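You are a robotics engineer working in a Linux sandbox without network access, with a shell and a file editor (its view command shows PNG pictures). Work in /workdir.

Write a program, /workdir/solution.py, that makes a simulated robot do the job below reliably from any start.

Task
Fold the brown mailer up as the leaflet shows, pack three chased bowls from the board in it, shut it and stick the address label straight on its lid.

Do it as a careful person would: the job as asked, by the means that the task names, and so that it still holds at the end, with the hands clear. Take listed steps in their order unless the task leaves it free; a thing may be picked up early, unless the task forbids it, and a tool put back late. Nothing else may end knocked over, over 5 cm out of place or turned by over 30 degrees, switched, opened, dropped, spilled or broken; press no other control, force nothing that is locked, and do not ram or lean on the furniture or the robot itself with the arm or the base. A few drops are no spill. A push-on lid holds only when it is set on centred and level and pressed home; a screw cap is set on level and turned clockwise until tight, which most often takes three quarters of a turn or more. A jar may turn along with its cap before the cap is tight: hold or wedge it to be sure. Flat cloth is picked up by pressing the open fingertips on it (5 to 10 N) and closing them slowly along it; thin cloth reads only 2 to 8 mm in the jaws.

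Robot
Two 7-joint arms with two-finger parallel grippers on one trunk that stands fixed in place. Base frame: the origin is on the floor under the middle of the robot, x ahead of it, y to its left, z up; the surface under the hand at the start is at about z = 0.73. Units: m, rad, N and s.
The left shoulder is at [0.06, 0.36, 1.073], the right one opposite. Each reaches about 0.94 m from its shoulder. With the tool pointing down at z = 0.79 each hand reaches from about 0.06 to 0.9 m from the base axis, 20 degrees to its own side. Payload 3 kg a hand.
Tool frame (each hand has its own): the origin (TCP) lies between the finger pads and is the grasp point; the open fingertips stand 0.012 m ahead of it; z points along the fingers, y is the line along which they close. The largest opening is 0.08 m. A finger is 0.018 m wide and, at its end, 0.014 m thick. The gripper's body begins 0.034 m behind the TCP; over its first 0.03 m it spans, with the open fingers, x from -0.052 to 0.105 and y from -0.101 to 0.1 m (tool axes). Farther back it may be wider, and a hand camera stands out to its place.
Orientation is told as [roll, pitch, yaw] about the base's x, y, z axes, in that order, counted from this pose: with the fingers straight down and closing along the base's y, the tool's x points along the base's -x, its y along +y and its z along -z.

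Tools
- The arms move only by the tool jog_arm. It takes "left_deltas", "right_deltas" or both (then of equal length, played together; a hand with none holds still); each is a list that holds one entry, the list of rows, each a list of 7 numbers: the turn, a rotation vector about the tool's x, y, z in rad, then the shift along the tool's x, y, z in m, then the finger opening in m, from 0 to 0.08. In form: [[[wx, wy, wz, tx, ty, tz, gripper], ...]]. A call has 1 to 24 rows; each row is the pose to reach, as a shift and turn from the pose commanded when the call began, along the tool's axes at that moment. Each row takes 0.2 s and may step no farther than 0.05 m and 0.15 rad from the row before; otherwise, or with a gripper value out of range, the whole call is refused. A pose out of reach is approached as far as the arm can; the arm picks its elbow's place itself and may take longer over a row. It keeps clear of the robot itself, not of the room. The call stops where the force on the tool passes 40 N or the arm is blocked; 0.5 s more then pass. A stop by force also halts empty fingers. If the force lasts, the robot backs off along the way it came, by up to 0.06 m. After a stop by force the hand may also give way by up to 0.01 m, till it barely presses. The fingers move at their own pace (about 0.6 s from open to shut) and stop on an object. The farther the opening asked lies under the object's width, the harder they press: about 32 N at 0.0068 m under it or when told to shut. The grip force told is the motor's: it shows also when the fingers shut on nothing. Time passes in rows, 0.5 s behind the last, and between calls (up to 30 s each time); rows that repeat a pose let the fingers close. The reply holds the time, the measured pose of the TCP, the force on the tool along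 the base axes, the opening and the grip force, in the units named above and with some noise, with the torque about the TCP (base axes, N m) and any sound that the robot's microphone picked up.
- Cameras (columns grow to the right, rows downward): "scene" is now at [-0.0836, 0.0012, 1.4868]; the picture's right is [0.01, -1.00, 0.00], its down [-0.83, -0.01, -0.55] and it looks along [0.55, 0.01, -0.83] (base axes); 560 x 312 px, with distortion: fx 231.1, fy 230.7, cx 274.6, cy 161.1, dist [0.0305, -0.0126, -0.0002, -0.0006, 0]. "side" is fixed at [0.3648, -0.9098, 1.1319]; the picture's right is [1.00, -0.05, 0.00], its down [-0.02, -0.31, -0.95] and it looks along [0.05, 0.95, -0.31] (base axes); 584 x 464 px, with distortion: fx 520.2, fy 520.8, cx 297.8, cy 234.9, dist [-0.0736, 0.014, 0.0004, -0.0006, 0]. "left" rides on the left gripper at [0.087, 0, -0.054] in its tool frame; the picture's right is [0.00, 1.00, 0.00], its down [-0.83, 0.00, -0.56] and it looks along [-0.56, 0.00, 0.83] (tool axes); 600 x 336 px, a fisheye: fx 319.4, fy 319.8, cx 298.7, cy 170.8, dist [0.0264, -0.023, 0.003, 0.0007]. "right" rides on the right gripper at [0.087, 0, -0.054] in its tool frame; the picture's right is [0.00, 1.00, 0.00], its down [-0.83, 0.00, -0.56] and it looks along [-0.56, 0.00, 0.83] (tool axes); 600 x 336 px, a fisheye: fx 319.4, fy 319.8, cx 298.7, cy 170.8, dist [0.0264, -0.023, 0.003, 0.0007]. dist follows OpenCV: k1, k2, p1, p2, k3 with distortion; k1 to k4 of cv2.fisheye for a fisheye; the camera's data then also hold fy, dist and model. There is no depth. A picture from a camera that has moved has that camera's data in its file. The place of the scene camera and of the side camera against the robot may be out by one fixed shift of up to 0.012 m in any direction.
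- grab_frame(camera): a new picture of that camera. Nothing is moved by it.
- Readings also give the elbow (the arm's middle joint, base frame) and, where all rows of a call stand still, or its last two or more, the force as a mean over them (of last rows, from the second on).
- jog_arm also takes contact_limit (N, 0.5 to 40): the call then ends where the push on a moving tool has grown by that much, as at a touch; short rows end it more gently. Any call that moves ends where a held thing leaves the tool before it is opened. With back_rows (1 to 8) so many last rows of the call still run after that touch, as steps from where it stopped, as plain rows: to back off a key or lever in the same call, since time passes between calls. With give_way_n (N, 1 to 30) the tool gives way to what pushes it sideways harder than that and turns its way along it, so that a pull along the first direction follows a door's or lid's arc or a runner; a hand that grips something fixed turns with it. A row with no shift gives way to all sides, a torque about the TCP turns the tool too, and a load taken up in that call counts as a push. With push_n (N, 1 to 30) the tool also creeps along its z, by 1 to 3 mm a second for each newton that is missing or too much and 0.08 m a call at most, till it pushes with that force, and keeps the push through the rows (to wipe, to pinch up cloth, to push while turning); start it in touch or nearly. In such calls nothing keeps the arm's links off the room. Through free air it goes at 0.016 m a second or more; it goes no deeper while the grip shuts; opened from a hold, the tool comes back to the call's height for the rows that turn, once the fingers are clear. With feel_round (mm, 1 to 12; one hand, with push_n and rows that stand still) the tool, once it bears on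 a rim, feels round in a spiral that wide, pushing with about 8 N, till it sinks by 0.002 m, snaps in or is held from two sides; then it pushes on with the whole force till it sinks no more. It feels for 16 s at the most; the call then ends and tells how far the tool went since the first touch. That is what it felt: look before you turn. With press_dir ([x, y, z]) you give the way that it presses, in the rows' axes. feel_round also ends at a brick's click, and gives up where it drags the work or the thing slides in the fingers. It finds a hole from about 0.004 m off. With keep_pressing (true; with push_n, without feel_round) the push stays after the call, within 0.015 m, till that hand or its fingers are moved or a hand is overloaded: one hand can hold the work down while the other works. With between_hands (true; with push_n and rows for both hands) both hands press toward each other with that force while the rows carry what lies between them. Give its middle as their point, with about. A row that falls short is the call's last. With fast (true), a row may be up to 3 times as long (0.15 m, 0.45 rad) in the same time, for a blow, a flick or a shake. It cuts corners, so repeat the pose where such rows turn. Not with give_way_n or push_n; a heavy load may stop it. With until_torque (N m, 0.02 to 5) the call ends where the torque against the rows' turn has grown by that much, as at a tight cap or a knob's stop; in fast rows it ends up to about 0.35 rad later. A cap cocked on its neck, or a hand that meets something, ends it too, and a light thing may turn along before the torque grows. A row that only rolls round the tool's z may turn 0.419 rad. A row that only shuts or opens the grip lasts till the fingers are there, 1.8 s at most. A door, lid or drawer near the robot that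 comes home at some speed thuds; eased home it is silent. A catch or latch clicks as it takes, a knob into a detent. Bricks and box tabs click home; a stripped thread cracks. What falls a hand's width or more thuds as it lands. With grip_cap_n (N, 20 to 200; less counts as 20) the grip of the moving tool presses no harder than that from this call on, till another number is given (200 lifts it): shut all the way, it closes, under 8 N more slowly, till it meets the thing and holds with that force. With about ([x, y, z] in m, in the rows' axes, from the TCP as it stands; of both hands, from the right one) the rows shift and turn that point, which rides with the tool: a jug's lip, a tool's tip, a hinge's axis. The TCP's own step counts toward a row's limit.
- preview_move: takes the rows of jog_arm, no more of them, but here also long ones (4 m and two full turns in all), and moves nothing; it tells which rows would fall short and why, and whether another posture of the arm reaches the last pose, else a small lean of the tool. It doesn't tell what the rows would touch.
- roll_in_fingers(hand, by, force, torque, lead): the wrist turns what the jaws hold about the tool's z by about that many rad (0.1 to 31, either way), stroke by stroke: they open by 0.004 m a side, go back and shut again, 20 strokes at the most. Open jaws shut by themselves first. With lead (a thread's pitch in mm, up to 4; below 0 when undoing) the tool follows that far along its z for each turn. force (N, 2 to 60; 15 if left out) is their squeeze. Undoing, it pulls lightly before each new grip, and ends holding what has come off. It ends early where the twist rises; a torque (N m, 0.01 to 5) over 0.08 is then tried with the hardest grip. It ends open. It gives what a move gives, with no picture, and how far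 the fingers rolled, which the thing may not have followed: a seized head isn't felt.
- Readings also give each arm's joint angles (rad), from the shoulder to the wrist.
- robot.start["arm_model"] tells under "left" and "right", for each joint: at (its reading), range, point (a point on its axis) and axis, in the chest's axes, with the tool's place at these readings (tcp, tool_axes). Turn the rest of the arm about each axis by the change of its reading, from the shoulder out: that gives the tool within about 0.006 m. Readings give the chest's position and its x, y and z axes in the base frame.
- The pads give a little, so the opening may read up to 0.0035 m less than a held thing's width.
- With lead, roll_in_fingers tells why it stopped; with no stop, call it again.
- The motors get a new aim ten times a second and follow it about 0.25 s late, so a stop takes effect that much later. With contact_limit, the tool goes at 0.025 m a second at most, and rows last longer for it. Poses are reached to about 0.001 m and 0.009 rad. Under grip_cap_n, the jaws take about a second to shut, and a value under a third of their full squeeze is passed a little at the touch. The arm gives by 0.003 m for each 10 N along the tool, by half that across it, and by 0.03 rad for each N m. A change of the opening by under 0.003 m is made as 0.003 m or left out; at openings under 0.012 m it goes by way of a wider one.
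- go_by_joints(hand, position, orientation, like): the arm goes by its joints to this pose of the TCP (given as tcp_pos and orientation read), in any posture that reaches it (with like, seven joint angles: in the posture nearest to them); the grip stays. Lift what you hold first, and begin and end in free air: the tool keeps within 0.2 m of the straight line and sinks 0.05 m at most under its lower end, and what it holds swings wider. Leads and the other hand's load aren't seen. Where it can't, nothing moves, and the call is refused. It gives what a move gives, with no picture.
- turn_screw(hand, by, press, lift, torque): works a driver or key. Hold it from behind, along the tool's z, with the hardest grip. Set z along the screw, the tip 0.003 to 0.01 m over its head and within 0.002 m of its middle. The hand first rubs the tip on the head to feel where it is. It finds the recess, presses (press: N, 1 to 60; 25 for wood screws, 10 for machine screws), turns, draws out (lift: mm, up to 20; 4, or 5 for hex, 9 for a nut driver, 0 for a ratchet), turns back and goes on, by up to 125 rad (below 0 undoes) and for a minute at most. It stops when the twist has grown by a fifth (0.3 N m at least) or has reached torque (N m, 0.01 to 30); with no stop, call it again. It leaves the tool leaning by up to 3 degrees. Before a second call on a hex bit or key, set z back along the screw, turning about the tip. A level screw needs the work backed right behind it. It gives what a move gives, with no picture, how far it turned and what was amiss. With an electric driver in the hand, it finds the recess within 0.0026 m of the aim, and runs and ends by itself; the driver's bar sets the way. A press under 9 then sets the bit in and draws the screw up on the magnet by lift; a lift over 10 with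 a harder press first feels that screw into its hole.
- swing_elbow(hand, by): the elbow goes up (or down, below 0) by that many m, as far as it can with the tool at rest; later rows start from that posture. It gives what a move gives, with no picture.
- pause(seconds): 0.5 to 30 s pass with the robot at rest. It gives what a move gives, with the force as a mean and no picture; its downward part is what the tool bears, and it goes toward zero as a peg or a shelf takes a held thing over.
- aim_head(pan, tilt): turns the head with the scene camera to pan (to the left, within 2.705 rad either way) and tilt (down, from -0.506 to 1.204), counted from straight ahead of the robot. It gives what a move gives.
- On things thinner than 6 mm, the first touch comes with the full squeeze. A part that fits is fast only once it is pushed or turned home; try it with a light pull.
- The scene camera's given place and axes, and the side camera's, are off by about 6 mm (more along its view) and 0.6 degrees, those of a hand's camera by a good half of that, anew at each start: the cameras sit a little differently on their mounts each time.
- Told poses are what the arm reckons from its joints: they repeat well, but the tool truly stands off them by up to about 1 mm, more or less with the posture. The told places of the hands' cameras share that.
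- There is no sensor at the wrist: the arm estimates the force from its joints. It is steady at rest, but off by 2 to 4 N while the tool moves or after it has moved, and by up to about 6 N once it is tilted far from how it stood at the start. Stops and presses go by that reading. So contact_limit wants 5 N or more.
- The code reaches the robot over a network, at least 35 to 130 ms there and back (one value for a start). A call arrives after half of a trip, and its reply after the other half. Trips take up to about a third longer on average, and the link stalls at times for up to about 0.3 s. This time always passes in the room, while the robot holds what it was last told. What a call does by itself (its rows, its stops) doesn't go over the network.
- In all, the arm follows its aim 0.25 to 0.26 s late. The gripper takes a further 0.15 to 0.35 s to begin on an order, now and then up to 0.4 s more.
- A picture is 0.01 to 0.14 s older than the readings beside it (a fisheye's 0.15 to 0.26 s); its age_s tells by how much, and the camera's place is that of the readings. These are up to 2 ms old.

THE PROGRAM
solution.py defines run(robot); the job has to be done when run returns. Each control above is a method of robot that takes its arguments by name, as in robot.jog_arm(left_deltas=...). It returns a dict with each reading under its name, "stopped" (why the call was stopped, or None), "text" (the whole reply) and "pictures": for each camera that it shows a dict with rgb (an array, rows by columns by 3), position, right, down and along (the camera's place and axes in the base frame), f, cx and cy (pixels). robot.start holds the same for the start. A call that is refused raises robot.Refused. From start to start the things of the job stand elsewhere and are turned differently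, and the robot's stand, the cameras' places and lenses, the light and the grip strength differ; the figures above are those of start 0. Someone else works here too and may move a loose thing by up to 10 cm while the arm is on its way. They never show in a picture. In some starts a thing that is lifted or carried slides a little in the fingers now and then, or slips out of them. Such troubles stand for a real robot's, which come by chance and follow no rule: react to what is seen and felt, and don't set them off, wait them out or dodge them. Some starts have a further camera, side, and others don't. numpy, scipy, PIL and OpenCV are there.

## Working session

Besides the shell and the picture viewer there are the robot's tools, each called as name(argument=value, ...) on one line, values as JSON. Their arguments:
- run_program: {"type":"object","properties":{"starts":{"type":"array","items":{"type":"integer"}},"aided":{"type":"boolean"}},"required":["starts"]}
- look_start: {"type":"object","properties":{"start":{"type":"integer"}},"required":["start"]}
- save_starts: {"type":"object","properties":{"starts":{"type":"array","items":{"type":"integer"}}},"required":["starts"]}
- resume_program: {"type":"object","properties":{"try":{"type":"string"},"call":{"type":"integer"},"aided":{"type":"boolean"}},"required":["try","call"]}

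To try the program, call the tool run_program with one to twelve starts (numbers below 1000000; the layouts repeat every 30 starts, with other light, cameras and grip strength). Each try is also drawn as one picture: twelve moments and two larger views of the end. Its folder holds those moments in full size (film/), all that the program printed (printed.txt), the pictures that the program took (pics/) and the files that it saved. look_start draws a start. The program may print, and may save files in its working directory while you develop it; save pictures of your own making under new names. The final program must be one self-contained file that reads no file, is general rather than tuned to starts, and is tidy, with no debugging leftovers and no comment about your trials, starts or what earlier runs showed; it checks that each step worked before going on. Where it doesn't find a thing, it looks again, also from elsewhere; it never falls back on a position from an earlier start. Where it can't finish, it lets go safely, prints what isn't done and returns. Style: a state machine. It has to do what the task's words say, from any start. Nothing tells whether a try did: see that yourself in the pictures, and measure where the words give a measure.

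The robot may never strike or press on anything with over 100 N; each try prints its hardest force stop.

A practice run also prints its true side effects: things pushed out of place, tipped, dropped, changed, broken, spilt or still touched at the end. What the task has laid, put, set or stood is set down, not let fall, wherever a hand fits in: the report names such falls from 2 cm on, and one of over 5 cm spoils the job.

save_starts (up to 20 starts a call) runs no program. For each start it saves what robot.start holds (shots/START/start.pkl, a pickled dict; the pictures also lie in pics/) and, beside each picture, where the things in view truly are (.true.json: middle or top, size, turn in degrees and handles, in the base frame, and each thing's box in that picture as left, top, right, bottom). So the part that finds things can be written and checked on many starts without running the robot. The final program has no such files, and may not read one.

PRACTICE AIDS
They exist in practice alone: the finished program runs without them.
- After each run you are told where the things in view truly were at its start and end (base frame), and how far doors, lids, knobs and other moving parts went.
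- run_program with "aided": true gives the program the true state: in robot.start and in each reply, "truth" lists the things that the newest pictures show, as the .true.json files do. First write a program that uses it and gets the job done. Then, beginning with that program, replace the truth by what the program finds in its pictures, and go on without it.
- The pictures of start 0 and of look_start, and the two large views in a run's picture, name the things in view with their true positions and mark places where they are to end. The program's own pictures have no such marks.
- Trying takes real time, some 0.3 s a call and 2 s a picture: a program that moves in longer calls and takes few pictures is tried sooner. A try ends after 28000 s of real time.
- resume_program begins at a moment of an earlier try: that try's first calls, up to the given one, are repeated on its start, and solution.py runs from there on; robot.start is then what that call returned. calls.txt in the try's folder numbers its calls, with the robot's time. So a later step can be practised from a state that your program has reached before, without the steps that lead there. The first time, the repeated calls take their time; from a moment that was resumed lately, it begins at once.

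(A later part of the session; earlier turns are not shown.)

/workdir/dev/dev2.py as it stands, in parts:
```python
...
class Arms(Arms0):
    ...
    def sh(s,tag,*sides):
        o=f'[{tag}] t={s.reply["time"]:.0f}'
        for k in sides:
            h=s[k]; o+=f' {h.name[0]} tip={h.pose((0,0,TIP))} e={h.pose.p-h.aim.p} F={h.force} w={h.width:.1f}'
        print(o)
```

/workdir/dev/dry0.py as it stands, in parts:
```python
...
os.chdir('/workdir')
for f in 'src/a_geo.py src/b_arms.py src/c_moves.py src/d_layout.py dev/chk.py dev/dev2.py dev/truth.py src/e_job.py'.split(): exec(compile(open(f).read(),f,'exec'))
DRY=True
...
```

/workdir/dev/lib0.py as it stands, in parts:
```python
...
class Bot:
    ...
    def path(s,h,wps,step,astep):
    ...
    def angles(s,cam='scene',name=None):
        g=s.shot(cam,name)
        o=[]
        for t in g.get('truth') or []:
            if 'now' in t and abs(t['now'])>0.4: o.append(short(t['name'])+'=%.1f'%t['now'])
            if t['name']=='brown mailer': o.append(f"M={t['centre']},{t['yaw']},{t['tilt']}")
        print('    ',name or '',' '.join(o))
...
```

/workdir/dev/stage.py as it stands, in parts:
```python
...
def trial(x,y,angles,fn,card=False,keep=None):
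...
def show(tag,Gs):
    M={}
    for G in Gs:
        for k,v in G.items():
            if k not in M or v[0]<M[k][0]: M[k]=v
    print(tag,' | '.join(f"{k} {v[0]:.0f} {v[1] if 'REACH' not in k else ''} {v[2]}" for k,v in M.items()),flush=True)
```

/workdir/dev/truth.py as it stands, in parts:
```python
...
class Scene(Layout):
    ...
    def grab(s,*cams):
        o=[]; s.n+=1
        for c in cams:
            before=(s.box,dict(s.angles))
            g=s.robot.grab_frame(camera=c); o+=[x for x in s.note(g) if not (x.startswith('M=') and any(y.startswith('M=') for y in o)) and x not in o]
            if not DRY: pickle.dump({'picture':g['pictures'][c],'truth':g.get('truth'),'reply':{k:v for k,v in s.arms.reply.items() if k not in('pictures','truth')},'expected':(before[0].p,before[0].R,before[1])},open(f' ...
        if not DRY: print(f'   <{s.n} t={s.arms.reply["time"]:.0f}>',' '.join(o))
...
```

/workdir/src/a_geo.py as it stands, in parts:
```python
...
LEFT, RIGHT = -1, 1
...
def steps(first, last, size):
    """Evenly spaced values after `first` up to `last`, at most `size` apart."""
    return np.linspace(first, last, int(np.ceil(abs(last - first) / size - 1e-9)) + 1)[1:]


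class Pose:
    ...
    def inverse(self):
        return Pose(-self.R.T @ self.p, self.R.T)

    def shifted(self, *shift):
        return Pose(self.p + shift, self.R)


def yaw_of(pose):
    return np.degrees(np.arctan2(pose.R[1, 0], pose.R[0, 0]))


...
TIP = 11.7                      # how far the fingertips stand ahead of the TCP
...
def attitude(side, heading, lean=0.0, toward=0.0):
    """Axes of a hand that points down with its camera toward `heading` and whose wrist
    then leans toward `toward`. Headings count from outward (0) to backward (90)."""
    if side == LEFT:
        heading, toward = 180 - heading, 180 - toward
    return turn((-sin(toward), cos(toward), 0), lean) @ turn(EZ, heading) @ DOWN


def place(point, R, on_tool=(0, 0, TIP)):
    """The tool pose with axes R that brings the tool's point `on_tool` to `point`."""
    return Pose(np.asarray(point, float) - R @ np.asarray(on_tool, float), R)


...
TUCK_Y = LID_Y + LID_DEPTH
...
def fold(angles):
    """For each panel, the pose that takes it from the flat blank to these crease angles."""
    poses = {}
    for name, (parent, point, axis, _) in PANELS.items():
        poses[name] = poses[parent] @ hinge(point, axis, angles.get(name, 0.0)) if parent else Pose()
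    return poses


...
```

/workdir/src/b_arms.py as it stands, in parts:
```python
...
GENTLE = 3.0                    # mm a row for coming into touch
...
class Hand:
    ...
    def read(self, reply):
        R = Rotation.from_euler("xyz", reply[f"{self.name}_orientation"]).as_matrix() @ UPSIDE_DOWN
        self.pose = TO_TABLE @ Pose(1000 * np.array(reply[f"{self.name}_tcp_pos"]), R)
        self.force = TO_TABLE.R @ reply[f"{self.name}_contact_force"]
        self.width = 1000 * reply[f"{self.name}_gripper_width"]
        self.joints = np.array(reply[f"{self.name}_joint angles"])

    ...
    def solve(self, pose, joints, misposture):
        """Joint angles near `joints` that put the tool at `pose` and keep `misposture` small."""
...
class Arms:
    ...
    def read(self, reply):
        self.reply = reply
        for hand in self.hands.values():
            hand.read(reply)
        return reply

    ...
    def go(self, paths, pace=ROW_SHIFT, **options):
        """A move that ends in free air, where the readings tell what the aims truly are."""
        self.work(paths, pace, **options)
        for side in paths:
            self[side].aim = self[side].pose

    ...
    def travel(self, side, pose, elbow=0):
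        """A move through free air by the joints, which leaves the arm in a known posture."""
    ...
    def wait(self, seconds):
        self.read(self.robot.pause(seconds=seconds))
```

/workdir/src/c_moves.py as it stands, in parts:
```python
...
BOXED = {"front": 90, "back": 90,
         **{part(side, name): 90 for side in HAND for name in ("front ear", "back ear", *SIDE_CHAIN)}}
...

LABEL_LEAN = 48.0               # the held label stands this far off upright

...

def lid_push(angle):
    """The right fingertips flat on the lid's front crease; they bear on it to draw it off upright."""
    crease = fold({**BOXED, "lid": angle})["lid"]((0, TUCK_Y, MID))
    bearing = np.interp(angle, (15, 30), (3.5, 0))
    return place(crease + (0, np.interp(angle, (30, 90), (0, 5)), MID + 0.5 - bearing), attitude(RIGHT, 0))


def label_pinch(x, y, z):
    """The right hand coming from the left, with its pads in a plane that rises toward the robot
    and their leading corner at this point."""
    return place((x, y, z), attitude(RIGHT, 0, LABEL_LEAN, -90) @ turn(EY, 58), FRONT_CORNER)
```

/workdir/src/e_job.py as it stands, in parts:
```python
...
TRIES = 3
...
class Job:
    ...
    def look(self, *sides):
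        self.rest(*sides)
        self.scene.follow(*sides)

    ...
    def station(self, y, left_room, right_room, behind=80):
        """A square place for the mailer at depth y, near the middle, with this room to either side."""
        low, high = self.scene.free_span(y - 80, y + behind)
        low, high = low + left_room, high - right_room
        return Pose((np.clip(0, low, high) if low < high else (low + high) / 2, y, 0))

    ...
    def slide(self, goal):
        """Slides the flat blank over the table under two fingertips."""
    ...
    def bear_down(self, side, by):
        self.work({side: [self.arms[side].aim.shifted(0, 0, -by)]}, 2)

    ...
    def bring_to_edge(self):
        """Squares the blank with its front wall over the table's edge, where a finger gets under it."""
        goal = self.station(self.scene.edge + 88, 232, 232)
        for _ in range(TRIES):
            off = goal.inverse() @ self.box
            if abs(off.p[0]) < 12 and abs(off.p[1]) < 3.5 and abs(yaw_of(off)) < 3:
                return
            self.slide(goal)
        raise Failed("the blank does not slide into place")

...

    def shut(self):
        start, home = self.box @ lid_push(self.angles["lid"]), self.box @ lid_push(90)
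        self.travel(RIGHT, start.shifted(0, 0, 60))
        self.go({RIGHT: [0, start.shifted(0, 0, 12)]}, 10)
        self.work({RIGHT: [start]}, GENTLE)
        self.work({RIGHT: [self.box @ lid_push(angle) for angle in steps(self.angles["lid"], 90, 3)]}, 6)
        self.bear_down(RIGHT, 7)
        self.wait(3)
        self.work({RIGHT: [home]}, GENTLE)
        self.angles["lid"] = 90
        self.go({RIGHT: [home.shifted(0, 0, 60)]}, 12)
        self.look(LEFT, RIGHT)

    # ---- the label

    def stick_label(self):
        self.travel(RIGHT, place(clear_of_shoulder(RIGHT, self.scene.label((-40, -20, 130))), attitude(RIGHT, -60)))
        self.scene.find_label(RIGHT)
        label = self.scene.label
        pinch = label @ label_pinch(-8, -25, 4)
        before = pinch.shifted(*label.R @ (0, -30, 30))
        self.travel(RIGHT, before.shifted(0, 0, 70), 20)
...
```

run_program(starts=[19], aided=true)

```text
start 19: the program crashed; ended at 53 s after 39 calls; force stops 0; side effects: none; picture: runs/057_start19/film.png
truly, at the start (base frame, m): brown mailer middle [0.546, 0.001, 0.731], turned -90.0 degrees; chased bowl middle [0.619, 0.35, 0.751], turned -71.0 degrees; brown mailer inside top [0.55, 0.001, 0.733], turned -90.0 degrees; chased bowl middle [0.529, 0.318, 0.751], turned -71.0 degrees; chased bowl middle [0.709, 0.381, 0.751], turned -71.0 degrees; address label middle [0.528, -0.323, 0.805], turned -92.0 degrees; brown mailer right front ear middle [0.462, -0.125, 0.731], turned to -0.0 degrees (shut 90.0, open 0.0); brown mailer front wall middle [0.461, 0.001, 0.731], turned to 0.0 degrees (shut 90.0, open 0.0); brown mailer right outer wall middle [0.546, -0.129, 0.731], turned to -0.0 degrees (shut 90.0, open 0.0); brown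 mailer right wall top middle [0.546, -0.159, 0.731], turned to 0.0 degrees (shut 90.0, open 0.0); brown mailer right inner wall middle [0.546, -0.188, 0.731], turned to 0.0 degrees (shut 90.0, open 0.0); brown mailer right back ear middle [0.631, -0.125, 0.731], turned to 0.0 degrees (shut 90.0, open 0.0); brown mailer back wall middle [0.632, 0.001, 0.731], turned to -0.0 degrees (shut 90.0, open 0.0); brown mailer left front ear middle [0.462, 0.127, 0.731], turned to -0.0 degrees (shut 90.0, open 0.0); brown mailer left outer wall middle [0.546, 0.131, 0.731], turned to -0.0 degrees (shut 90.0, open 0.0); board middle [0.619, 0.35, 0.735], turned -71.0 degrees
truly, at the end (base frame, m): brown mailer middle [0.508, 0.001, 0.731], turned -90.0 degrees; chased bowl middle [0.619, 0.35, 0.751], turned -71.0 degrees; brown mailer inside top [0.512, 0.001, 0.733], turned -90.0 degrees; chased bowl middle [0.529, 0.318, 0.751], turned -71.0 degrees; chased bowl middle [0.709, 0.381, 0.751], turned -71.0 degrees; address label middle [0.528, -0.323, 0.805], turned -92.0 degrees; brown mailer left front ear middle [0.423, 0.126, 0.732], turned to 0.0 degrees (shut 90.0, open 0.0); brown mailer right front ear middle [0.424, -0.125, 0.732], turned to 0.0 degrees (shut 90.0, open 0.0); brown mailer left wall top middle [0.507, 0.161, 0.732], turned to -0.0 degrees (shut 90.0, open 0.0); brown mailer right wall top middle [0.508, -0.159, 0.732], turned to -0.0 degrees (shut 90.0, open 0.0); brown mailer left inner wall middle [0.507, 0.19, 0.732], turned to -0.0 degrees (shut 90.0, open 0.0); brown mailer left outer wall middle [0.507, 0.131, 0.732], turned to 0.0 degrees (shut 90.0, open 0.0); brown mailer right inner wall middle [0.509, -0.188, 0.732], turned to -0.0 degrees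 (shut 90.0, open 0.0); brown mailer right outer wall middle [0.508, -0.129, 0.732], turned to 0.0 degrees (shut 90.0, open 0.0); brown mailer front wall middle [0.422, 0.0, 0.732], turned to 0.0 degrees (shut 90.0, open 0.0); brown mailer left back ear middle [0.591, 0.127, 0.732], turned to 0.0 degrees (shut 90.0, open 0.0)
truly, parts that move: brown mailer right front ear turns from 90 (shut) to 0 (open) degrees: -0 at the start, -0 to -0 on the way, 0 at the end; brown mailer front wall turns from 90 (shut) to 0 (open) degrees: 0 at the start, 0 to 0 on the way, 0 at the end; brown mailer right outer wall turns from 90 (shut) to 0 (open) degrees: -0 at the start, -0 to -0 on the way, 0 at the end; brown mailer right wall top turns from 90 (shut) to 0 (open) degrees: 0 at the start, 0 to 0 on the way, -0 at the end; brown mailer right inner wall turns from 90 (shut) to 0 (open) degrees: 0 at the start, 0 to 0 on the way, -0 at the end; brown mailer right back ear turns from 90 (shut) to 0 (open) degrees: 0 at the start, 0 to 0 on the way, 0 at the end; brown mailer back wall turns from 90 (shut) to 0 (open) degrees: -0 at the start, -0 to -0 on the way, -0 at the end; brown mailer left front ear turns from 90 (shut) to 0 (open) degrees: -0 at the start, -0 to -0 on the way, 0 at the end
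find the things, try 1
   <1 t=1> M=-1,546,y0 d=0,0,0
   <2 t=3> M=-1,546,y0 d=0,0,0
   <3 t=6> M=-1,546,y0 d=0,0,0
   <4 t=10> M=-1,546,y0 d=0,0,0
fold the front wall up, try 1
   <5 t=25> M=0,513,y0 d=0,8,0
   <6 t=39> M=0,509,y0 d=0,4,0
   <7 t=53> M=-1,508,y0 d=-1,4,0
Could not fold the front wall up: the blank does not slide into place
Traceback (most recent call last):
  File "solution.py", line 1245, in run
    Job(robot).run()
    ~~~~~~~~~~~~~~^^
  File "solution.py", line 776, in run
    action()
    ~~~~~~^^
  File "solution.py", line 893, in fold_front
    self.bring_to_edge()
    ~~~~~~~~~~~~~~~~~~^^
  File "solution.py", line 905, in bring_to_edge
    raise Failed("the blank does not slide into place")
<run_path>.Failed: the blank does not slide into place
```

```bash
cd /workdir; cat > dev/lg.py <<'E'
import sys,pickle,numpy as np
np.set_printoptions(precision=1,suppress=True,linewidth=220)
L=pickle.load(open(f'/workdir/runs/{sys.argv[1]}/log.pkl','rb')); a,b=float(sys.argv[2]),float(sys.argv[3])
H=sys.argv[4] if len(sys.argv)>4 else 'lr'
T=lambda p:np.array([-p[1],p[0],p[2]])
for i,r in enumerate(L):
    if a<=r['time']<=b:
        o=[]
        for h,k in (('left',-1),('right',1)):
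            if h[0] in H:
                p=T(np.array(r[h+'_tcp_pos'])*1000)-(0,0,730)
                o.append(f"{h[0]} {p} F{np.round(T(r[h+'_contact_force']))} w{1000*r[h+'_gripper_width']:.0f}"+(f" q{np.round(r[h+'_joint angles'],2).tolist()}" if 'q' in H else ''))
        print(f"{r['time']:.0f}",*o,r['where'])
E
python3 dev/lg.py 057_start19 10 42
```

```text
13 l [-90.4 565.4  24.9] F[-1. -2. -1.] w0 r [ 89.8 566.   26.3] F[ 1. -1.  1.] w0 slide:9<bring_to_edge:7
15 l [-90.9 565.9  14.6] F[-2. -4.  8.] w0 r [ 88.7 566.6  14.8] F[ 4. -2. 12.] w0 slide:10<bring_to_edge:7
18 l [-88.6 524.9  14.6] F[ 2. -1. 10.] w0 r [ 91.2 525.9  14.9] F[7. 2. 6.] w0 slide:11<bring_to_edge:7
20 l [-88.9 525.3  19.2] F[-0. -1. -1.] w0 r [ 91.7 526.3  17.8] F[ 1. -0.  1.] w0 slide:12<bring_to_edge:7
21 l [-90.2 524.9  72.4] F[-0. -1.  0.] w0 r [ 90.1 524.4  71.2] F[2. 1. 0.] w0 slide:14<bring_to_edge:7
23 l [-159.9  394.4  247.1] F[ 0. -0. -1.] w0 r [ 90.  524.7  70.8] F[3. 2. 0.] w0 rest:2<look:1
25 l [-159.9  394.4  247. ] F[ 0. -0. -1.] w0 r [160.5 394.9 246.8] F[1. 2. 0.] w0 rest:2<look:1
28 l [-90.8 532.4  25.1] F[-1. -0.  0.] w0 r [ 90.2 532.   25.3] F[ 2. -1.  1.] w0 slide:9<bring_to_edge:7
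29 l [-90.6 532.9  14.4] F[-3. -4. 10.] w0 r [ 90.5 533.1  14.8] F[ 5. -5. 13.] w0 slide:10<bring_to_edge:7
32 l [-91.  526.8  14.7] F[-3.  1.  7.] w0 r [ 90.3 527.9  15. ] F[ 3.  4. 10.] w0 slide:11<bring_to_edge:7
34 l [-91.1 526.5  18. ] F[-1. -1. -1.] w0 r [ 90.6 527.8  18.3] F[ 1. -0. -1.] w0 slide:12<bring_to_edge:7
35 l [-90.7 524.7  70.8] F[-0. -1. -1.] w0 r [ 90.7 524.2  71.1] F[ 0.  1. -1.] w0 slide:14<bring_to_edge:7
37 l [-160.   394.3  246.6] F[-0. -0.  0.] w0 r [ 90.5 524.5  71. ] F[0. 1. 0.] w0 rest:2<look:1
39 l [-159.8  394.2  246.6] F[-1. -0.  0.] w0 r [160.  394.4 246.3] F[1. 0. 0.] w0 rest:2<look:1
42 l [-89.4 529.1  25.9] F[ 0. -0.  1.] w0 r [ 91.3 529.1  26.2] F[2. 0. 1.] w0 slide:9<bring_to_edge:7
```

```bash
cd /workdir; python3 - <<'E'
s=open('src/e_job.py').read()
s=s.replace("""        goal = self.station(self.scene.edge + 88, 232, 232)
        for _ in range(TRIES):
            off = goal.inverse() @ self.box
            if abs(off.p[0]) < 12 and abs(off.p[1]) < 3.5 and abs(yaw_of(off)) < 3:
                return
            self.slide(goal)
""","""        goal = self.station(self.scene.edge + 86, 232, 232)
        for _ in range(2 * TRIES):
            off = goal.inverse() @ self.box
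            if abs(off.p[0]) < 12 and abs(off.p[1]) + abs(yaw_of(off)) < 9 and abs(yaw_of(off)) < 4:
                return
            self.slide(goal.shifted(0, -np.clip(off.p[1] / 2, -5, 5), 0))
""")
open('src/e_job.py','w').write(s)
E
dev/mk2
```

```text
(no output)
```

run_program(starts=[19], aided=true)

```text
start 19: the program crashed; ended at 704 s after 392 calls; force stops 1, the hardest at 43 N; side effects: parcel flap is still touched; picture: runs/058_start19/film.png
truly, at the start (base frame, m): brown mailer middle [0.546, 0.001, 0.731], turned -90.0 degrees; chased bowl middle [0.619, 0.35, 0.751], turned -71.0 degrees; brown mailer inside top [0.55, 0.001, 0.733], turned -90.0 degrees; chased bowl middle [0.529, 0.318, 0.751], turned -71.0 degrees; chased bowl middle [0.709, 0.381, 0.751], turned -71.0 degrees; address label middle [0.528, -0.323, 0.805], turned -92.0 degrees; brown mailer right front ear middle [0.462, -0.125, 0.731], turned to -0.0 degrees (shut 90.0, open 0.0); brown mailer front wall middle [0.461, 0.001, 0.731], turned to 0.0 degrees (shut 90.0, open 0.0); brown mailer right outer wall middle [0.546, -0.129, 0.731], turned to -0.0 degrees (shut 90.0, open 0.0); brown mailer right wall top middle [0.546, -0.159, 0.731], turned to 0.0 degrees (shut 90.0, open 0.0); brown mailer right inner wall middle [0.546, -0.188, 0.731], turned to 0.0 degrees (shut 90.0, open 0.0); brown mailer right back ear middle [0.631, -0.125, 0.731], turned to 0.0 degrees (shut 90.0, open 0.0); brown mailer back wall middle [0.632, 0.001, 0.731], turned to -0.0 degrees (shut 90.0, open 0.0); brown mailer left front ear middle [0.462, 0.127, 0.731], turned to -0.0 degrees (shut 90.0, open 0.0); brown mailer left outer wall middle [0.546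, 0.131, 0.731], turned to -0.0 degrees (shut 90.0, open 0.0); board middle [0.619, 0.35, 0.735], turned -71.0 degrees
truly, at the end (base frame, m): brown mailer middle [0.553, 0.031, 0.731], turned -86.0 degrees; chased bowl middle [0.577, -0.014, 0.744], turned -61.0 degrees; brown mailer inside top [0.557, 0.031, 0.733], turned -86.0 degrees; chased bowl middle [0.572, 0.083, 0.744], turned -77.0 degrees; chased bowl middle [0.537, 0.029, 0.744], turned -66.0 degrees; address label middle [0.528, -0.323, 0.805], turned -92.0 degrees; brown mailer right front ear middle [0.527, -0.071, 0.756], turned to 89.5 degrees (shut 90.0, open 0.0); brown mailer right lid wing middle [0.555, -0.062, 0.787], turned to 88.1 degrees (shut 90.0, open 0.0); brown mailer right wall top middle [0.56, -0.069, 0.784], turned to 91.6 degrees (shut 90.0, open 0.0); brown mailer right outer wall middle [0.56, -0.072, 0.758], turned to 89.5 degrees (shut 90.0, open 0.0); brown mailer right inner wall middle [0.559, -0.065, 0.758], turned to 87.6 degrees (shut 90.0, open 0.0); brown mailer right back ear middle [0.592, -0.066, 0.756], turned to 89.5 degrees (shut 90.0, open 0.0); brown mailer front wall middle [0.494, 0.027, 0.758], turned to 90.7 degrees (shut 90.0, open 0.0); brown mailer tuck flap middle [0.495, 0.027, 0.803], turned to 87.0 degrees (shut 90.0, open 0.0); brown mailer lid middle [0.557, 0.031, 0.804], turned to 69.1 degrees (shut 90.0, open 0.0); brown mailer back wall middle [0.611, 0.035, 0.758], turned to 90.6 degrees (shut 90.0, open 0.0)
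truly, parts that move: brown mailer right front ear turns from 90 (shut) to 0 (open) degrees: -0 at the start, -67.9 to 145.4 on the way, 89.5 at the end; brown mailer front wall turns from 90 (shut) to 0 (open) degrees: 0 at the start, 0 to 159.2 on the way, 90.7 at the end; brown mailer right outer wall turns from 90 (shut) to 0 (open) degrees: -0 at the start, -0 to 90.5 on the way, 89.5 at the end; brown mailer right wall top turns from 90 (shut) to 0 (open) degrees: 0 at the start, 0 to 99.1 on the way, 91.6 at the end; brown mailer right inner wall turns from 90 (shut) to 0 (open) degrees: 0 at the start, 0 to 108.6 on the way, 87.6 at the end; brown mailer right back ear turns from 90 (shut) to 0 (open) degrees: 0 at the start, -29.2 to 136.7 on the way, 89.5 at the end; brown mailer back wall turns from 90 (shut) to 0 (open) degrees: -0 at the start, -0 to 148.5 on the way, 90.6 at the end; brown mailer left front ear turns from 90 (shut) to 0 (open) degrees: -0 at the start, -67.9 to 147.2 on the way, 89.5 at the end
front wall up, try 1
   <5 t=24> M=0,505,y0 d=0,8,0
   <6 t=65> M=0,531,y-3 d=0,26,-3 RFE=-8 LFE=-8 FW=84
   <7 t=92> M=-1,530,y-3 d=-1,-1,-0 RFE=-37 LFE=-37 FW=95
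fold the back wall up, try 1
   <8 t=133> M=1,499,y-1 d=1,-1,-1 FW=94
   <9 t=167> M=-2,503,y2 d=-3,4,3 FW=94
   <10 t=207> M=-1,501,y2 d=1,-2,-0 LID=1
fold the left side, try 1
   <11 t=219> M=2,500,y0 d=-1,0,0 FW=94 RBE=-12 BW=85 LID=1
   <12 t=283> M=3,504,y0 d=1,4,0 FW=92 RBE=-9 BW=77
   <13 t=294> M=4,504,y0 d=1,0,0 LID=4 BW=90 FW=92 LBE=85
   !! heard: click, click t=330 roll_side:33<fold_side:15
   <14 t=346> M=4,504,y0 d=0,0,0 LID=2
fold the right side, try 1
   <15 t=357> M=-53,500,y0 d=-1,0,0 FW=91 BW=91 LID=1
   <16 t=420> M=-54,500,y0 d=-1,0,0 FW=90 BW=88 LID=1 RFE=87
   !! stopped in row 2 (right hand): the held thing left the tool; the commanded pose is now the measured one t=441 roll_side:22<fold_side:15
   !! stopped in row 2 (right hand): the held thing left the tool; the commanded pose is now the measured one t=444 roll_side:22<fold_side:15
   !! heard: click, click t=446 roll_side:22<fold_side:15
   <17 t=479> M=-4,502,y1 d=-4,2,1
pack the bowls, try 1
   <18 t=485> M=-4,502,y1 d=0,0,0
   <19 t=504> M=-3,505,y1 d=1,3,0
   <20 t=509> M=-3,505,y1 d=0,0,0
   <21 t=529> M=-3,506,y1 d=0,1,0
   <22 t=534> M=-3,506,y1 d=0,0,0 RIW=87
   <23 t=551> M=-3,506,y1 d=0,0,0
fold the tuck flap, try 1
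   <24 t=600> M=-4,506,y1 d=-1,0,0
fold the left wing, try 1
   <25 t=636> M=-4,507,y1 d=0,1,0
fold the right wing, try 1
   <26 t=672> M=-4,508,y1 d=0,1,0
shut the lid, try 1
   !! stopped in row 4 (right hand): the force on the tool passed its limit at 43 N (the readings are from after the stop); the commande t=684 shut:5
   <27 t=699> M=-6,524,y2 d=-2,16,1 TF=70
fold the tuck flap, try 2
Could not fold the tuck flap: the side wall is not in the fingers
Traceback (most recent call last):
  File "solution.py", line 1245, in run
    Job(robot).run()
    ~~~~~~~~~~~~~~^^
  File "solution.py", line 776, in run
    action()
    ~~~~~~^^
  File "solution.py", line 1170, in fold_tuck
    self.hold_wall(RIGHT)
    ~~~~~~~~~~~~~~^^^^^^^
  File "solution.py", line 886, in hold_wall
    raise Failed("the side wall is not in the fingers")
<run_path>.Failed: the side wall is not in the fingers
```

View /workdir/runs/058_start19/film.png

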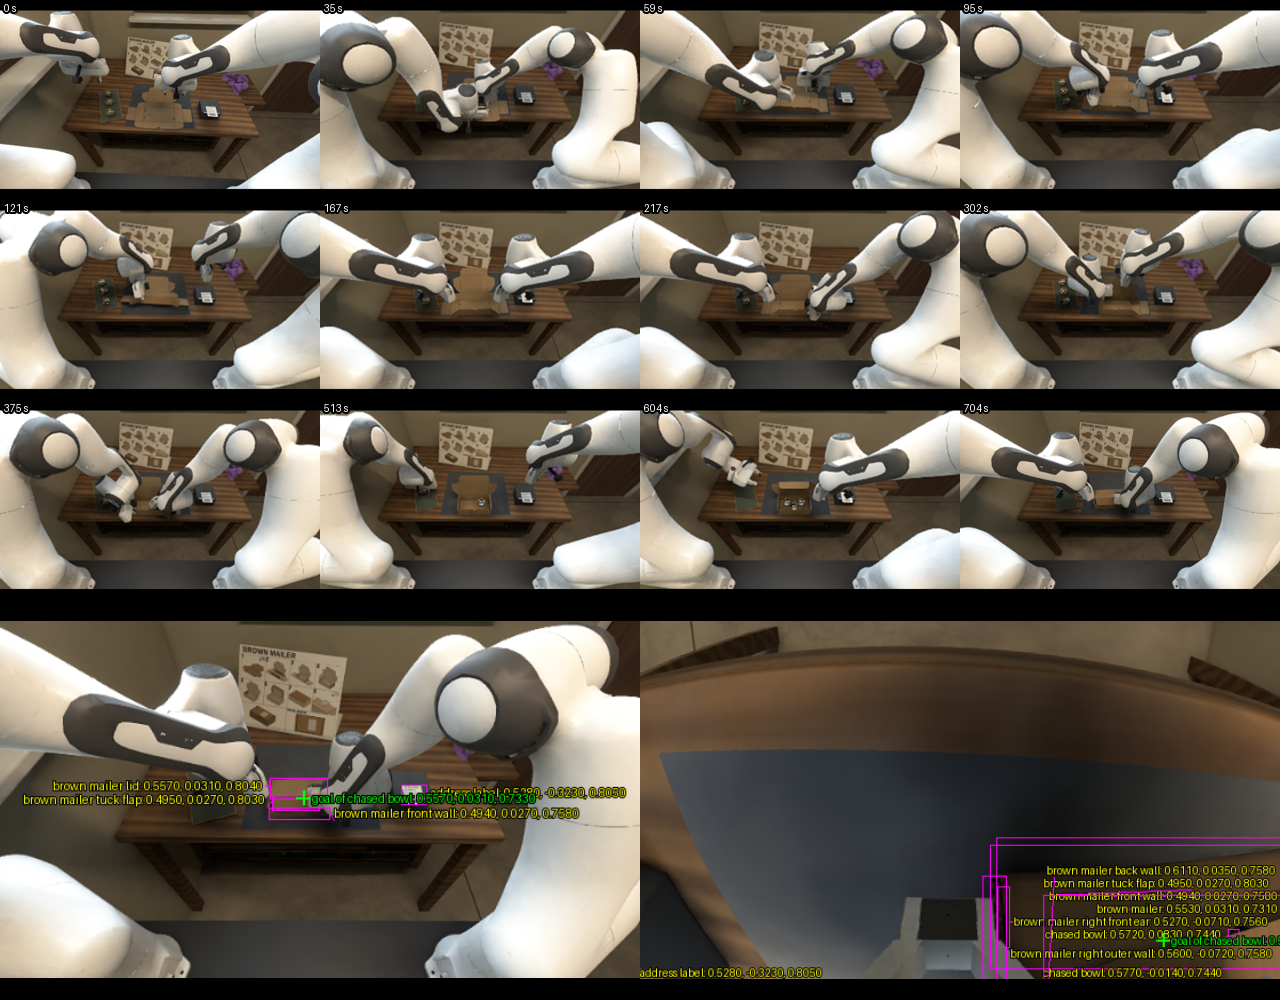

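```bash
cd /workdir; python3 dev/lg.py 058_start19 668 700 r; grep -n "" runs/058_start19/calls.txt | sed -n '366,392p' | cut -c1-90; ls runs/058_start19 runs/058_start19/film | head -80 | tr '\n' ' '
```

```text
668 r [202.2 508.6 152. ] F[-1.  1. -2.] w0 rest:2<look:1
670 r [179.6 452.8 198.9] F[ 2.  1. -0.] w0 rest:2<look:1
672 r [156.3 397.4 247.4] F[ 2. -0.  0.] w0 rest:2<look:1
674 r [ -5.3 565.5 239.7] F[ 2. -2.  1.] w0 shut:2
676 r [ -4.3 566.9 190.6] F[2. 0. 3.] w0 shut:3
677 r [ -5.3 566.2 181.7] F[3. 1. 7.] w0 shut:4
683 r [ -3.5 463.4 111.2] F[ 5.  1. 18.] w0 shut:5
684 r [ -3.7 465.4 109.7] F[ 2. -1.  4.] w10 shut:5
685 r [ -3.2 465.5 108. ] F[ 3. -0.  3.] w0 shut:5
688 r [ -3.5 457.5  72.5] F[ 6. -4. 16.] w0 shut:5
690 r [ -3.5 457.7  70.6] F[ 9. -7. 27.] w0 bear_down:1<shut:6
693 r [ -3.6 457.7  70.1] F[ 8. -7. 26.] w0 shut:7
694 r [ -3.6 457.5  70.7] F[ 4. -2. 13.] w0 shut:8
696 r [ -3.2 457.7 126.2] F[ 2.  0. -0.] w0 shut:10
697 r [ -3.3 457.7 126.2] F[ 2.  0. -0.] w0 rest:2<look:1
699 r [157.  397.8 246.9] F[ 1.  1. -0.] w0 rest:2<look:1
366:366 662.6 s jog_arm
367:367 663.8 s jog_arm
368:368 665.0 s jog_arm
369:369 666.3 s jog_arm
370:370 668.2 s go_by_joints
371:371 670.0 s go_by_joints
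372:372 672.0 s go_by_joints
373:373 672.1 s grab_frame
374:374 672.2 s grab_frame
375:375 674.3 s go_by_joints
376:376 675.9 s jog_arm
377:377 677.3 s jog_arm
378:378 682.8 s jog_arm
379:379 684.1 s jog_arm
380:380 685.0 s jog_arm
381:381 688.0 s jog_arm
382:382 689.5 s jog_arm
383:383 693.1 s pause
384:384 694.3 s jog_arm
385:385 695.9 s jog_arm
386:386 696.7 s jog_arm
387:387 698.6 s go_by_joints
388:388 698.7 s grab_frame
389:389 698.8 s grab_frame
390:390 700.7 s go_by_joints
391:391 702.5 s jog_arm
392:392 703.7 s jog_arm
runs/058_start19: calls.txt film film.png log.pkl p01_scene.pkl p02_left.pkl p02_right.pkl p03_left.pkl p03_right.pkl p04_left.pkl p04_right.pkl p05_left.pkl p05_right.pkl p06_left.pkl p06_right.pkl p07_left.pkl p07_right.pkl p08_left.pkl p08_right.pkl p09_left.pkl p09_right.pkl p10_left.pkl p10_right.pkl p11_left.pkl p12_left.pkl p13_left.pkl p14_left.pkl p14_right.pkl p15_right.pkl p16_right.pkl p17_left.pkl p17_right.pkl p18_left.pkl p19_left.pkl p20_left.pkl p21_left.pkl p22_left.pkl p23_left.pkl p24_left.pkl p24_right.pkl p25_left.pkl p25_right.pkl p26_left.pkl p26_right.pkl p27_left.pkl p27_right.pkl pics printed.txt solution.py  runs/058_start19/film: 00_0s.png 01_35s.png 02_59s.png 03_95s.png 04_121s.png 05_167s.png 06_217s.png 07_302s.png 08_375s.png 09_513s.png 10_604s.png 11_704s.png 
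```

```bash
cd /workdir; cat > dev/show.py <<'E'
import sys,pickle,numpy as np,cv2
run=sys.argv[1]; ims=[]
for t in sys.argv[2:]:
    d=pickle.load(open(f'/workdir/runs/{run}/{t}.pkl','rb')); im=np.array(d['picture']['rgb'])
    im=(255*(im/255.)**0.7).astype(np.uint8)
    im=cv2.resize(im,(600,336)); cv2.putText(im,t,(4,14),0,.5,(255,255,0),1); ims.append(im)
    tr={x['name'][13:]:x['now'] for x in d['truth'] or [] if 'now' in x}; print(t,tr)
if len(ims)%2: ims.append(ims[0]*0)
cv2.imwrite('/workdir/v/s.png',np.vstack([np.hstack(ims[i:i+2]) for i in range(0,len(ims),2)])[...,::-1])
E
python3 dev/show.py 058_start19 p26_left p26_right p27_left p27_right
```

```text
p26_left {'left lid wing': 86.4, 'right lid wing': 88.0, 'left wall top': 90.2, 'right wall top': 91.7, 'tuck flap': 102.6, 'left front ear': 89.5, 'right front ear': 89.5, 'left outer wall': 89.5, 'left inner wall': 89.1, 'right outer wall': 89.5}
p26_right {'left lid wing': 86.4, 'right lid wing': 88.0, 'left wall top': 90.2, 'right wall top': 91.7, 'tuck flap': 102.6, 'left front ear': 89.5, 'right front ear': 89.5, 'left outer wall': 89.5, 'left inner wall': 89.1, 'right outer wall': 89.5}
p27_left {'left lid wing': 87.6, 'tuck flap': 69.5, 'right lid wing': 88.1, 'left wall top': 90.1, 'right wall top': 91.6, 'left front ear': 89.5, 'right front ear': 89.5, 'left outer wall': 89.5, 'left inner wall': 89.1, 'right outer wall': 89.5}
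p27_right {'left lid wing': 87.6, 'tuck flap': 69.5, 'right lid wing': 88.1, 'left wall top': 90.1, 'right wall top': 91.6, 'left front ear': 89.5, 'right front ear': 89.5, 'left outer wall': 89.5, 'left inner wall': 89.1, 'right outer wall': 89.5}
```

View /workdir/v/s.png

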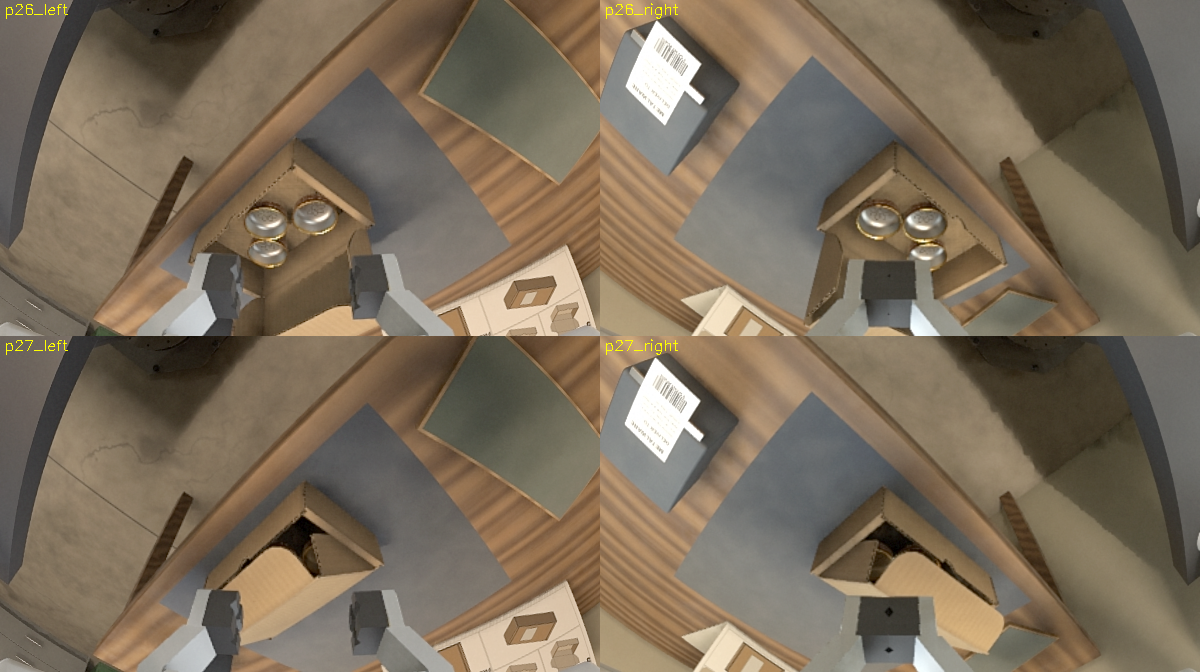

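```bash
cd /workdir; python3 dev/lg.py 058_start19 68 90 l; python3 dev/lg.py 058_start19 562 594 l; sed -n 1,97p dev/dry0.py | cut -c1-220 | head -90; cat dev/stage.py
```

```text
69 l [-33.1 466.3  73.1] F[-0. -0.  1.] w0 crease_front:7<fold_front:4
70 l [-33.  467.   65.8] F[-1. -1.  6.] w0 crease_front:8<fold_front:4
74 l [-29.1 520.7  43.2] F[-4. -8. 23.] w0 crease_front:9<fold_front:4
76 l [-29.2 522.5  41.1] F[-2. -2. 17.] w0 crease_front:11<fold_front:4
77 l [-29.  523.4  39.1] F[-4. -2. 24.] w0 bear_down:1<crease_front:12
78 l [-28.9 524.7  37. ] F[-2.  3. 18.] w0 crease_front:11<fold_front:4
79 l [-28.8 525.4  35.4] F[-0.  4. 16.] w0 bear_down:1<crease_front:12
81 l [-29.5 524.7  32.8] F[-1.  4. 12.] w0 crease_front:11<fold_front:4
82 l [-29.4 522.8  33. ] F[0. 3. 8.] w0 bear_down:1<crease_front:12
86 l [-29.4 522.7  33. ] F[-0.  2.  8.] w0 crease_front:13<fold_front:4
88 l [-32.6 490.4  63.1] F[-2.  0.  3.] w0 crease_front:14<fold_front:4
90 l [-33.2 477.  115.6] F[-0. -1. -1.] w0 crease_front:15<fold_front:4
563 l [-44.  563.9 199.7] F[-2. -1.  2.] w3 fold_tuck:8
567 l [-43.6 537.  184.5] F[-4. -2. 10.] w3 fold_tuck:9
571 l [-43.5 536.9 184.3] F[-5. -2.  9.] w3 fold_tuck:10
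572 l [-43.9 549.  195.3] F[-2. -1.  5.] w3 fold_tuck:11
574 l [-43.8 548.8 194.2] F[-2. -0.  2.] w30 fold_tuck:13
575 l [-43.1 525.9 233. ] F[-2. -0.  2.] w30 fold_tuck:14
576 l [-44.4 582.1 219.8] F[-1. -1.  1.] w30 fold_tuck:16
581 l [-43.8 555.5 160.6] F[-3. -2.  7.] w30 fold_tuck:17
582 l [-43.9 561.6 160.3] F[-3. -4. 10.] w4 fold_tuck:18
589 l [-43.8 561.8 160.3] F[-3. -4.  9.] w4 fold_tuck:19
590 l [-43.8 550.9 156.8] F[-1.  0.  1.] w80 fold_tuck:20
592 l [-44.1 548.  237.2] F[-1.  0. -1.] w80 fold_tuck:22
594 l [-162.6  395.8  247.2] F[-1.  0.  0.] w80 rest:2<fold_tuck:23
"""joint-level dry run: dry.py layout edge [card]"""
import sys,pickle,json,glob,os
os.chdir('/workdir')
for f in 'src/a_geo.py src/b_arms.py src/c_moves.py src/d_layout.py dev/chk.py dev/dev2.py dev/truth.py src/e_job.py'.split(): exec(compile(open(f).read(),f,'exec'))
DRY=True
class Fake:
    class Refused(Exception): pass
    def __init__(s,n,edge,card):
        s.start=pickle.load(open(f'shots/{n}/start.pkl','rb')); s.edge=edge; s.card=card; s.issues={}; s.rec=[]
        T={}
        for f in glob.glob(f'shots/{n}/pics/*.true.json'):
            d=json.load(open(f))
            for t in (d if isinstance(d,list) else d['things']): T[t['name']+(str(t['centre']) if 'bowl' in t['name'] else '')]=t
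        if 'board' not in T:
            b=sorted(t['centre'] for k,t in T.items() if 'bowl' in k); T['board']={'name':'board','centre':np.mean(b,0),'yaw':np.degrees(np.arctan2(b[-1][1]-b[0][1],b[-1][0]-b[0][0]))-90}
        s.start['truth']=list(T.values()); s.st={k:v for k,v in s.start.items() if k not in('truth','pictures')}; s.st.update(text='',stopped=None); s.calls=0; s.swings=0
        s.q={h:np.array(s.st[h+'_joint angles']) for h in HAND.values()}; s.w={h:80 for h in s.q}; s.lim={h:np.array(s.start['arm_model'][h]['range']).T for h in s.q}
    def issue(s,kind,value,extra=''):
        k=(kind,where())
        if k not in s.issues or value<s.issues[k][0]: s.issues[k]=(value,extra)
    def ik(s,h,q,p,R):
        lo,hi=s.lim[h]; q=np.array(q,float)
        for _ in range(40):
            P,A,t,Q=fk(h,q); e=np.r_[p-t,0.3*Rotation.from_matrix(R@Q.T).as_rotvec()]
            if np.linalg.norm(e)<1e-4: break
            J=np.vstack([np.cross(A,t-P).T,A.T*0.3])
            for _ in range(2):
                d=J.T@np.linalg.solve(J@J.T+1e-4*np.eye(6),e); J=J*~((q+d<lo+.03)|(q+d>hi-.03))
            q=np.clip(q+d*min(1,0.1/np.abs(d).max()),lo+.03,hi-.03)
        if np.linalg.norm(e)>2e-3: s.issue('REACH '+h,-1000*np.linalg.norm(e),str(np.round(q,1)))
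        m=np.minimum(q-lo,hi-q)
        if m.min()<0.06: s.issue('limit '+h,m.min(),f'j{m.argmin()+1}')
        return q
    def tell(s):
        for h,q in s.q.items():
            _,_,t,R=fk(h,q); s.st[h+'_tcp_pos']=list(t); s.st[h+'_orientation']=list(Rotation.from_matrix(R@UPSIDE_DOWN).as_euler('xyz')); s.st[h+'_joint angles']=list(q)
        return dict(s.st)
    def check(s,free):
        g=gap(s.q['left'],s.q['right'])
        if g[0]<20: s.issue('gap',g[0],f'{g[1]}/{g[2]}')
        T={}
        for h,q in s.q.items():
            P,_,t,R=fk(h,q); T[h]=TO_TABLE@Pose(1000*t,R); W=TO_TABLE(1000*P)
            if h=='left' and W[3,0]<-450: s.issue('elbow',W[3,0])
            if W[5,1]<70 and abs(W[5,0])<260: s.issue('trunk '+h,W[5,1],str(W[5].round()))
            if s.card:
                sc=s.job.scene; pts,l=hand_pts(s.w[h]); Q=T[h](pts)
                if Q[l>=4][:,2].min()<4 and Q[l>=4][Q[l>=4][:,2]<4][:,1].max()>s.edge: s.issue('table '+h,Q[l>=4][:,2].min())
                if sc.feeder:
                    d=np.maximum(distance_to(sc.feeder,FEEDER,Q),Q[:,2]-75).min()
                    if d<6: s.issue('feeder '+h,d)
                    d=min(np.maximum(np.linalg.norm(Q[:,:2]-b[:2],axis=1)-27,Q[:,2]-32).min() for b in sc.bowls)
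                    if d<6 and 'pack' not in where(): s.issue('bowl '+h,d)
                if free and h in free and T[h].p[2]<330:
                    n,(d,b)=min(hcard(T[h],s.w[h],sc.angles,sc.box).items(),key=lambda t:t[1][0])
                    if d<3: s.issue('card '+h,d,f'{n}:{b}')
        if np.linalg.norm(T['left'].p-T['right'].p)<300:
            d=hh(T['left'],s.w['left'],T['right'],s.w['right'])
            if d[0]<6: s.issue('hands',*d)
    def jog_arm(s,**kw):
        s.calls+=1; base={h:fk(h,s.q[h])[2:] for h in s.q}; rows={h:np.array(kw[h+'_deltas'][0]) for h in s.q if h+'_deltas' in kw}
        f=sys._getframe(); free=False
        while f: free|=f.f_code.co_name=='go'; f=f.f_back
        n=len(next(iter(rows.values()))); assert n<=24
        for i in range(n):
            for h,r in rows.items():
                prev=r[i-1] if i else np.zeros(7); r=r[i]
                assert np.linalg.norm(r[3:6]-prev[3:6])<=0.05,'shift'; assert (Rotation.from_rotvec(prev[:3]).inv()*Rotation.from_rotvec(r[:3])).magnitude()<=0.15,'turn'; assert 0<=r[6]<=0.08
                t,R=base[h]; s.q[h]=s.ik(h,s.q[h],t+R@r[3:6],R@Rotation.from_rotvec(r[:3]).as_matrix()); s.w[h]=r[6]*1000
                k=where(); s.st[h+'_gripper_width']=r[6] or (0.052 if 'pack' in k else 0.009 if 'hold_wall' in k else 0.0003 if 'label' in k else 0.003)
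            s.rec.append(('row',where(),{h:(base[h][0]+base[h][1]@r[i][3:6],base[h][1]@Rotation.from_rotvec(r[i][:3]).as_matrix()) for h,r in rows.items()}))
            if s.card is not None: s.check(free and rows)
        s.st['time']+=0.5+0.2*n; return s.tell()
    def go_by_joints(s,hand,position,orientation,like):
        s.swings+=1; q0=s.q[hand]; q1=s.ik(hand,like,np.array(position),Rotation.from_euler('xyz',orientation).as_matrix()@UPSIDE_DOWN)
        a,b=fk(hand,q0)[2],fk(hand,q1)[2]
        for u in np.linspace(0,1,7)[1:]:
            s.q[hand]=q0+u*(q1-q0); p=fk(hand,s.q[hand])[2]; d=1000*segd(p,p,a,b+1e-6)
            if d>45: s.issue('bulge',-d,hand)
            if p[2]<min(a[2],b[2])-0.02: s.issue('sinks',1000*(p[2]-min(a[2],b[2])),hand)
            s.check([hand])
        s.st['time']+=2.5; return s.tell()
    def pause(s,seconds): s.st['time']+=seconds; return s.tell()
    def aim_head(s,**k): return s.tell()
    def grab_frame(s,camera): s.st['time']+=0.2; return {}
exec(open('/workdir/dev/dry0.py').read())
import io,contextlib,itertools
def trial(x,y,angles,fn,card=False,keep=None):
    r=Fake(19,y-120,card); r.job=job=Job(r); sc=job.scene; sc.box=Pose((x,y,0)); sc.angles.update(angles); sc.edge=y-120
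    sc.feeder=sc.label=flat(900,0); sc.bowls=[vec(-900,0,0)]*3; job.station=lambda *a: sc.box
    for s in HAND: r.q[HAND[s]]=job.arms[s].postures(job.perch(s),0)[-1]
    job.arms.read(r.tell())
    for s in HAND: job.arms[s].aim=job.arms[s].pose
    with contextlib.redirect_stdout(io.StringIO()): fn(job)
    G={}
    for (kind,w),(v,e) in r.issues.items():
        if (kind not in G or v<G[kind][0]) and not (keep and not keep(kind,w)): G[kind]=(v,e,w.split('<')[0])
    return G
def show(tag,Gs):
    M={}
    for G in Gs:
        for k,v in G.items():
            if k not in M or v[0]<M[k][0]: M[k]=v
    print(tag,' | '.join(f"{k} {v[0]:.0f} {v[1] if 'REACH' not in k else ''} {v[2]}" for k,v in M.items()),flush=True)
```

```bash
cd /workdir; python3 - <<'E'
s=open('src/c_moves.py').read()
a=s.index('def lid_push(angle):'); b=s.index('def label_pinch')
s=s[:a]+'''def lid_straddle(angle):
    """The right hand astride the lid's front crease: one fingertip presses the lid down
    and the other bends the tuck flap in, so that it passes behind the front wall."""
    panels = fold({**BOXED, "lid": angle, "tuck": np.interp(angle, (45, 60, 70, 90), (106, 115, 115, 103))})
    lid, tuck = panels["lid"], panels["tuck"]
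    R = attitude(RIGHT, 0, np.interp(angle, (30, 60, 68, 88), (0, 26, 26, 0)), -90)
    gap = tuck((0, TUCK_Y, 0)) - lid((0, TUCK_Y, 0)) - LID_OPENING * R[:, 1]
    on_lid, _ = np.linalg.solve(np.column_stack([lid.R[1:, 1], -tuck.R[1:, 1]]), gap[1:])
    return place(lid((0, TUCK_Y + on_lid, 0)), R, (0, -LID_OPENING / 2, TIP))


'''+s[b:]
s=s.replace("LABEL_LEAN = 48.0 ","LID_OPENING = 36.0\nLABEL_LEAN = 48.0 ")
open('src/c_moves.py','w').write(s)
s=open('src/e_job.py').read()
a=s.index('    def shut(self):'); b=s.index('    # ---- the label')
s=s[:a]+'''    def shut(self):
        first = self.angles["lid"]
        start, home = self.box @ lid_straddle(first), self.box @ lid_straddle(90)
        self.travel(RIGHT, start.shifted(0, 0, 60))
        self.go({RIGHT: [LID_OPENING, start.shifted(0, 5, 25), start.shifted(0, 5, 3)]}, 8)
        self.work({RIGHT: [self.box @ lid_straddle(angle) for angle in steps(first, 90, 2.5)]}, 6)
        self.bear_down(RIGHT, 7)
        self.wait(3)
        self.work({RIGHT: [home]}, GENTLE)
        self.angles["lid"] = 90
        self.go({RIGHT: [home.shifted(0, 0, 60)]}, 12)
        self.look(LEFT, RIGHT)

'''+s[b:]
open('src/e_job.py','w').write(s)
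E
cat > dev/r1.py <<'E'
def resumed(robot,**angles):
    job=Job(robot); sc=job.scene; sc.angles.update({**BOXED,**angles}); sc.edge=416.5
    sc.grab('left','right'); sc.surveyed=True
    return job,sc
def run(robot):
    job,sc=resumed(robot)
    print({k:round(v) for k,v in sc.angles.items()})
    w=job.work
    def work(paths,*a,**k):
        (side,path),=paths.items()
        if len(path)>20:
            for i,j in ((0,18),(18,24),(24,28),(28,99)):
                w({side:path[i:j]},*a,**k); job.arms.sh(j,side); sc.grab('left')
        else: w(paths,*a,**k); job.arms.sh('',side)
    job.work=work
    job.shut()
    job.wait(5); sc.grab('left')
E
dev/mk2 r1.py; python3 - <<'E'
exec(open('/workdir/dev/stage.py').read())
for a in (0,30,45,60,66,72,80,90):
    p=lid_straddle(a); print(a,p((0,-18,TIP)),p((0,18,TIP)),p((0,32,TIP)))
show('shut',[trial(x,y,{**BOXED,'tuck':103,'left wing':88,'right wing':88},lambda j:j.shut(),True) for x in(-40,40) for y in (470,570)])
E
```

```text
0 [  0.   60.5 160.8] [  0.   24.5 160.8] [  0.   10.5 160.8]
30 [  0.   15.6 132.9] [  0.  -20.4 132.9] [  0.  -34.4 132.9]
45 [  0.   -2.6 118.4] [ -0.  -37.6 110.3] [ -0.  -51.3 107.1]
60 [  0.  -11.9  97.4] [ -0.  -44.2  81.6] [ -0.  -56.8  75.4]
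66 [  0.  -14.2  88.9] [ -0.  -46.5  73.1] [ -0.  -59.1  67. ]
72 [  0.  -15.4  80.4] [ -0.  -49.   67.7] [ -0.  -62.1  62.7]
80 [  0.  -18.   69.8] [ -0.  -53.4  63.3] [ -0.  -67.2  60.8]
90 [  0.  -21.3  56.2] [  0.  -57.3  56.2] [  0.  -71.3  56.2]
shut card right 1 tuck:tip shut:4
```

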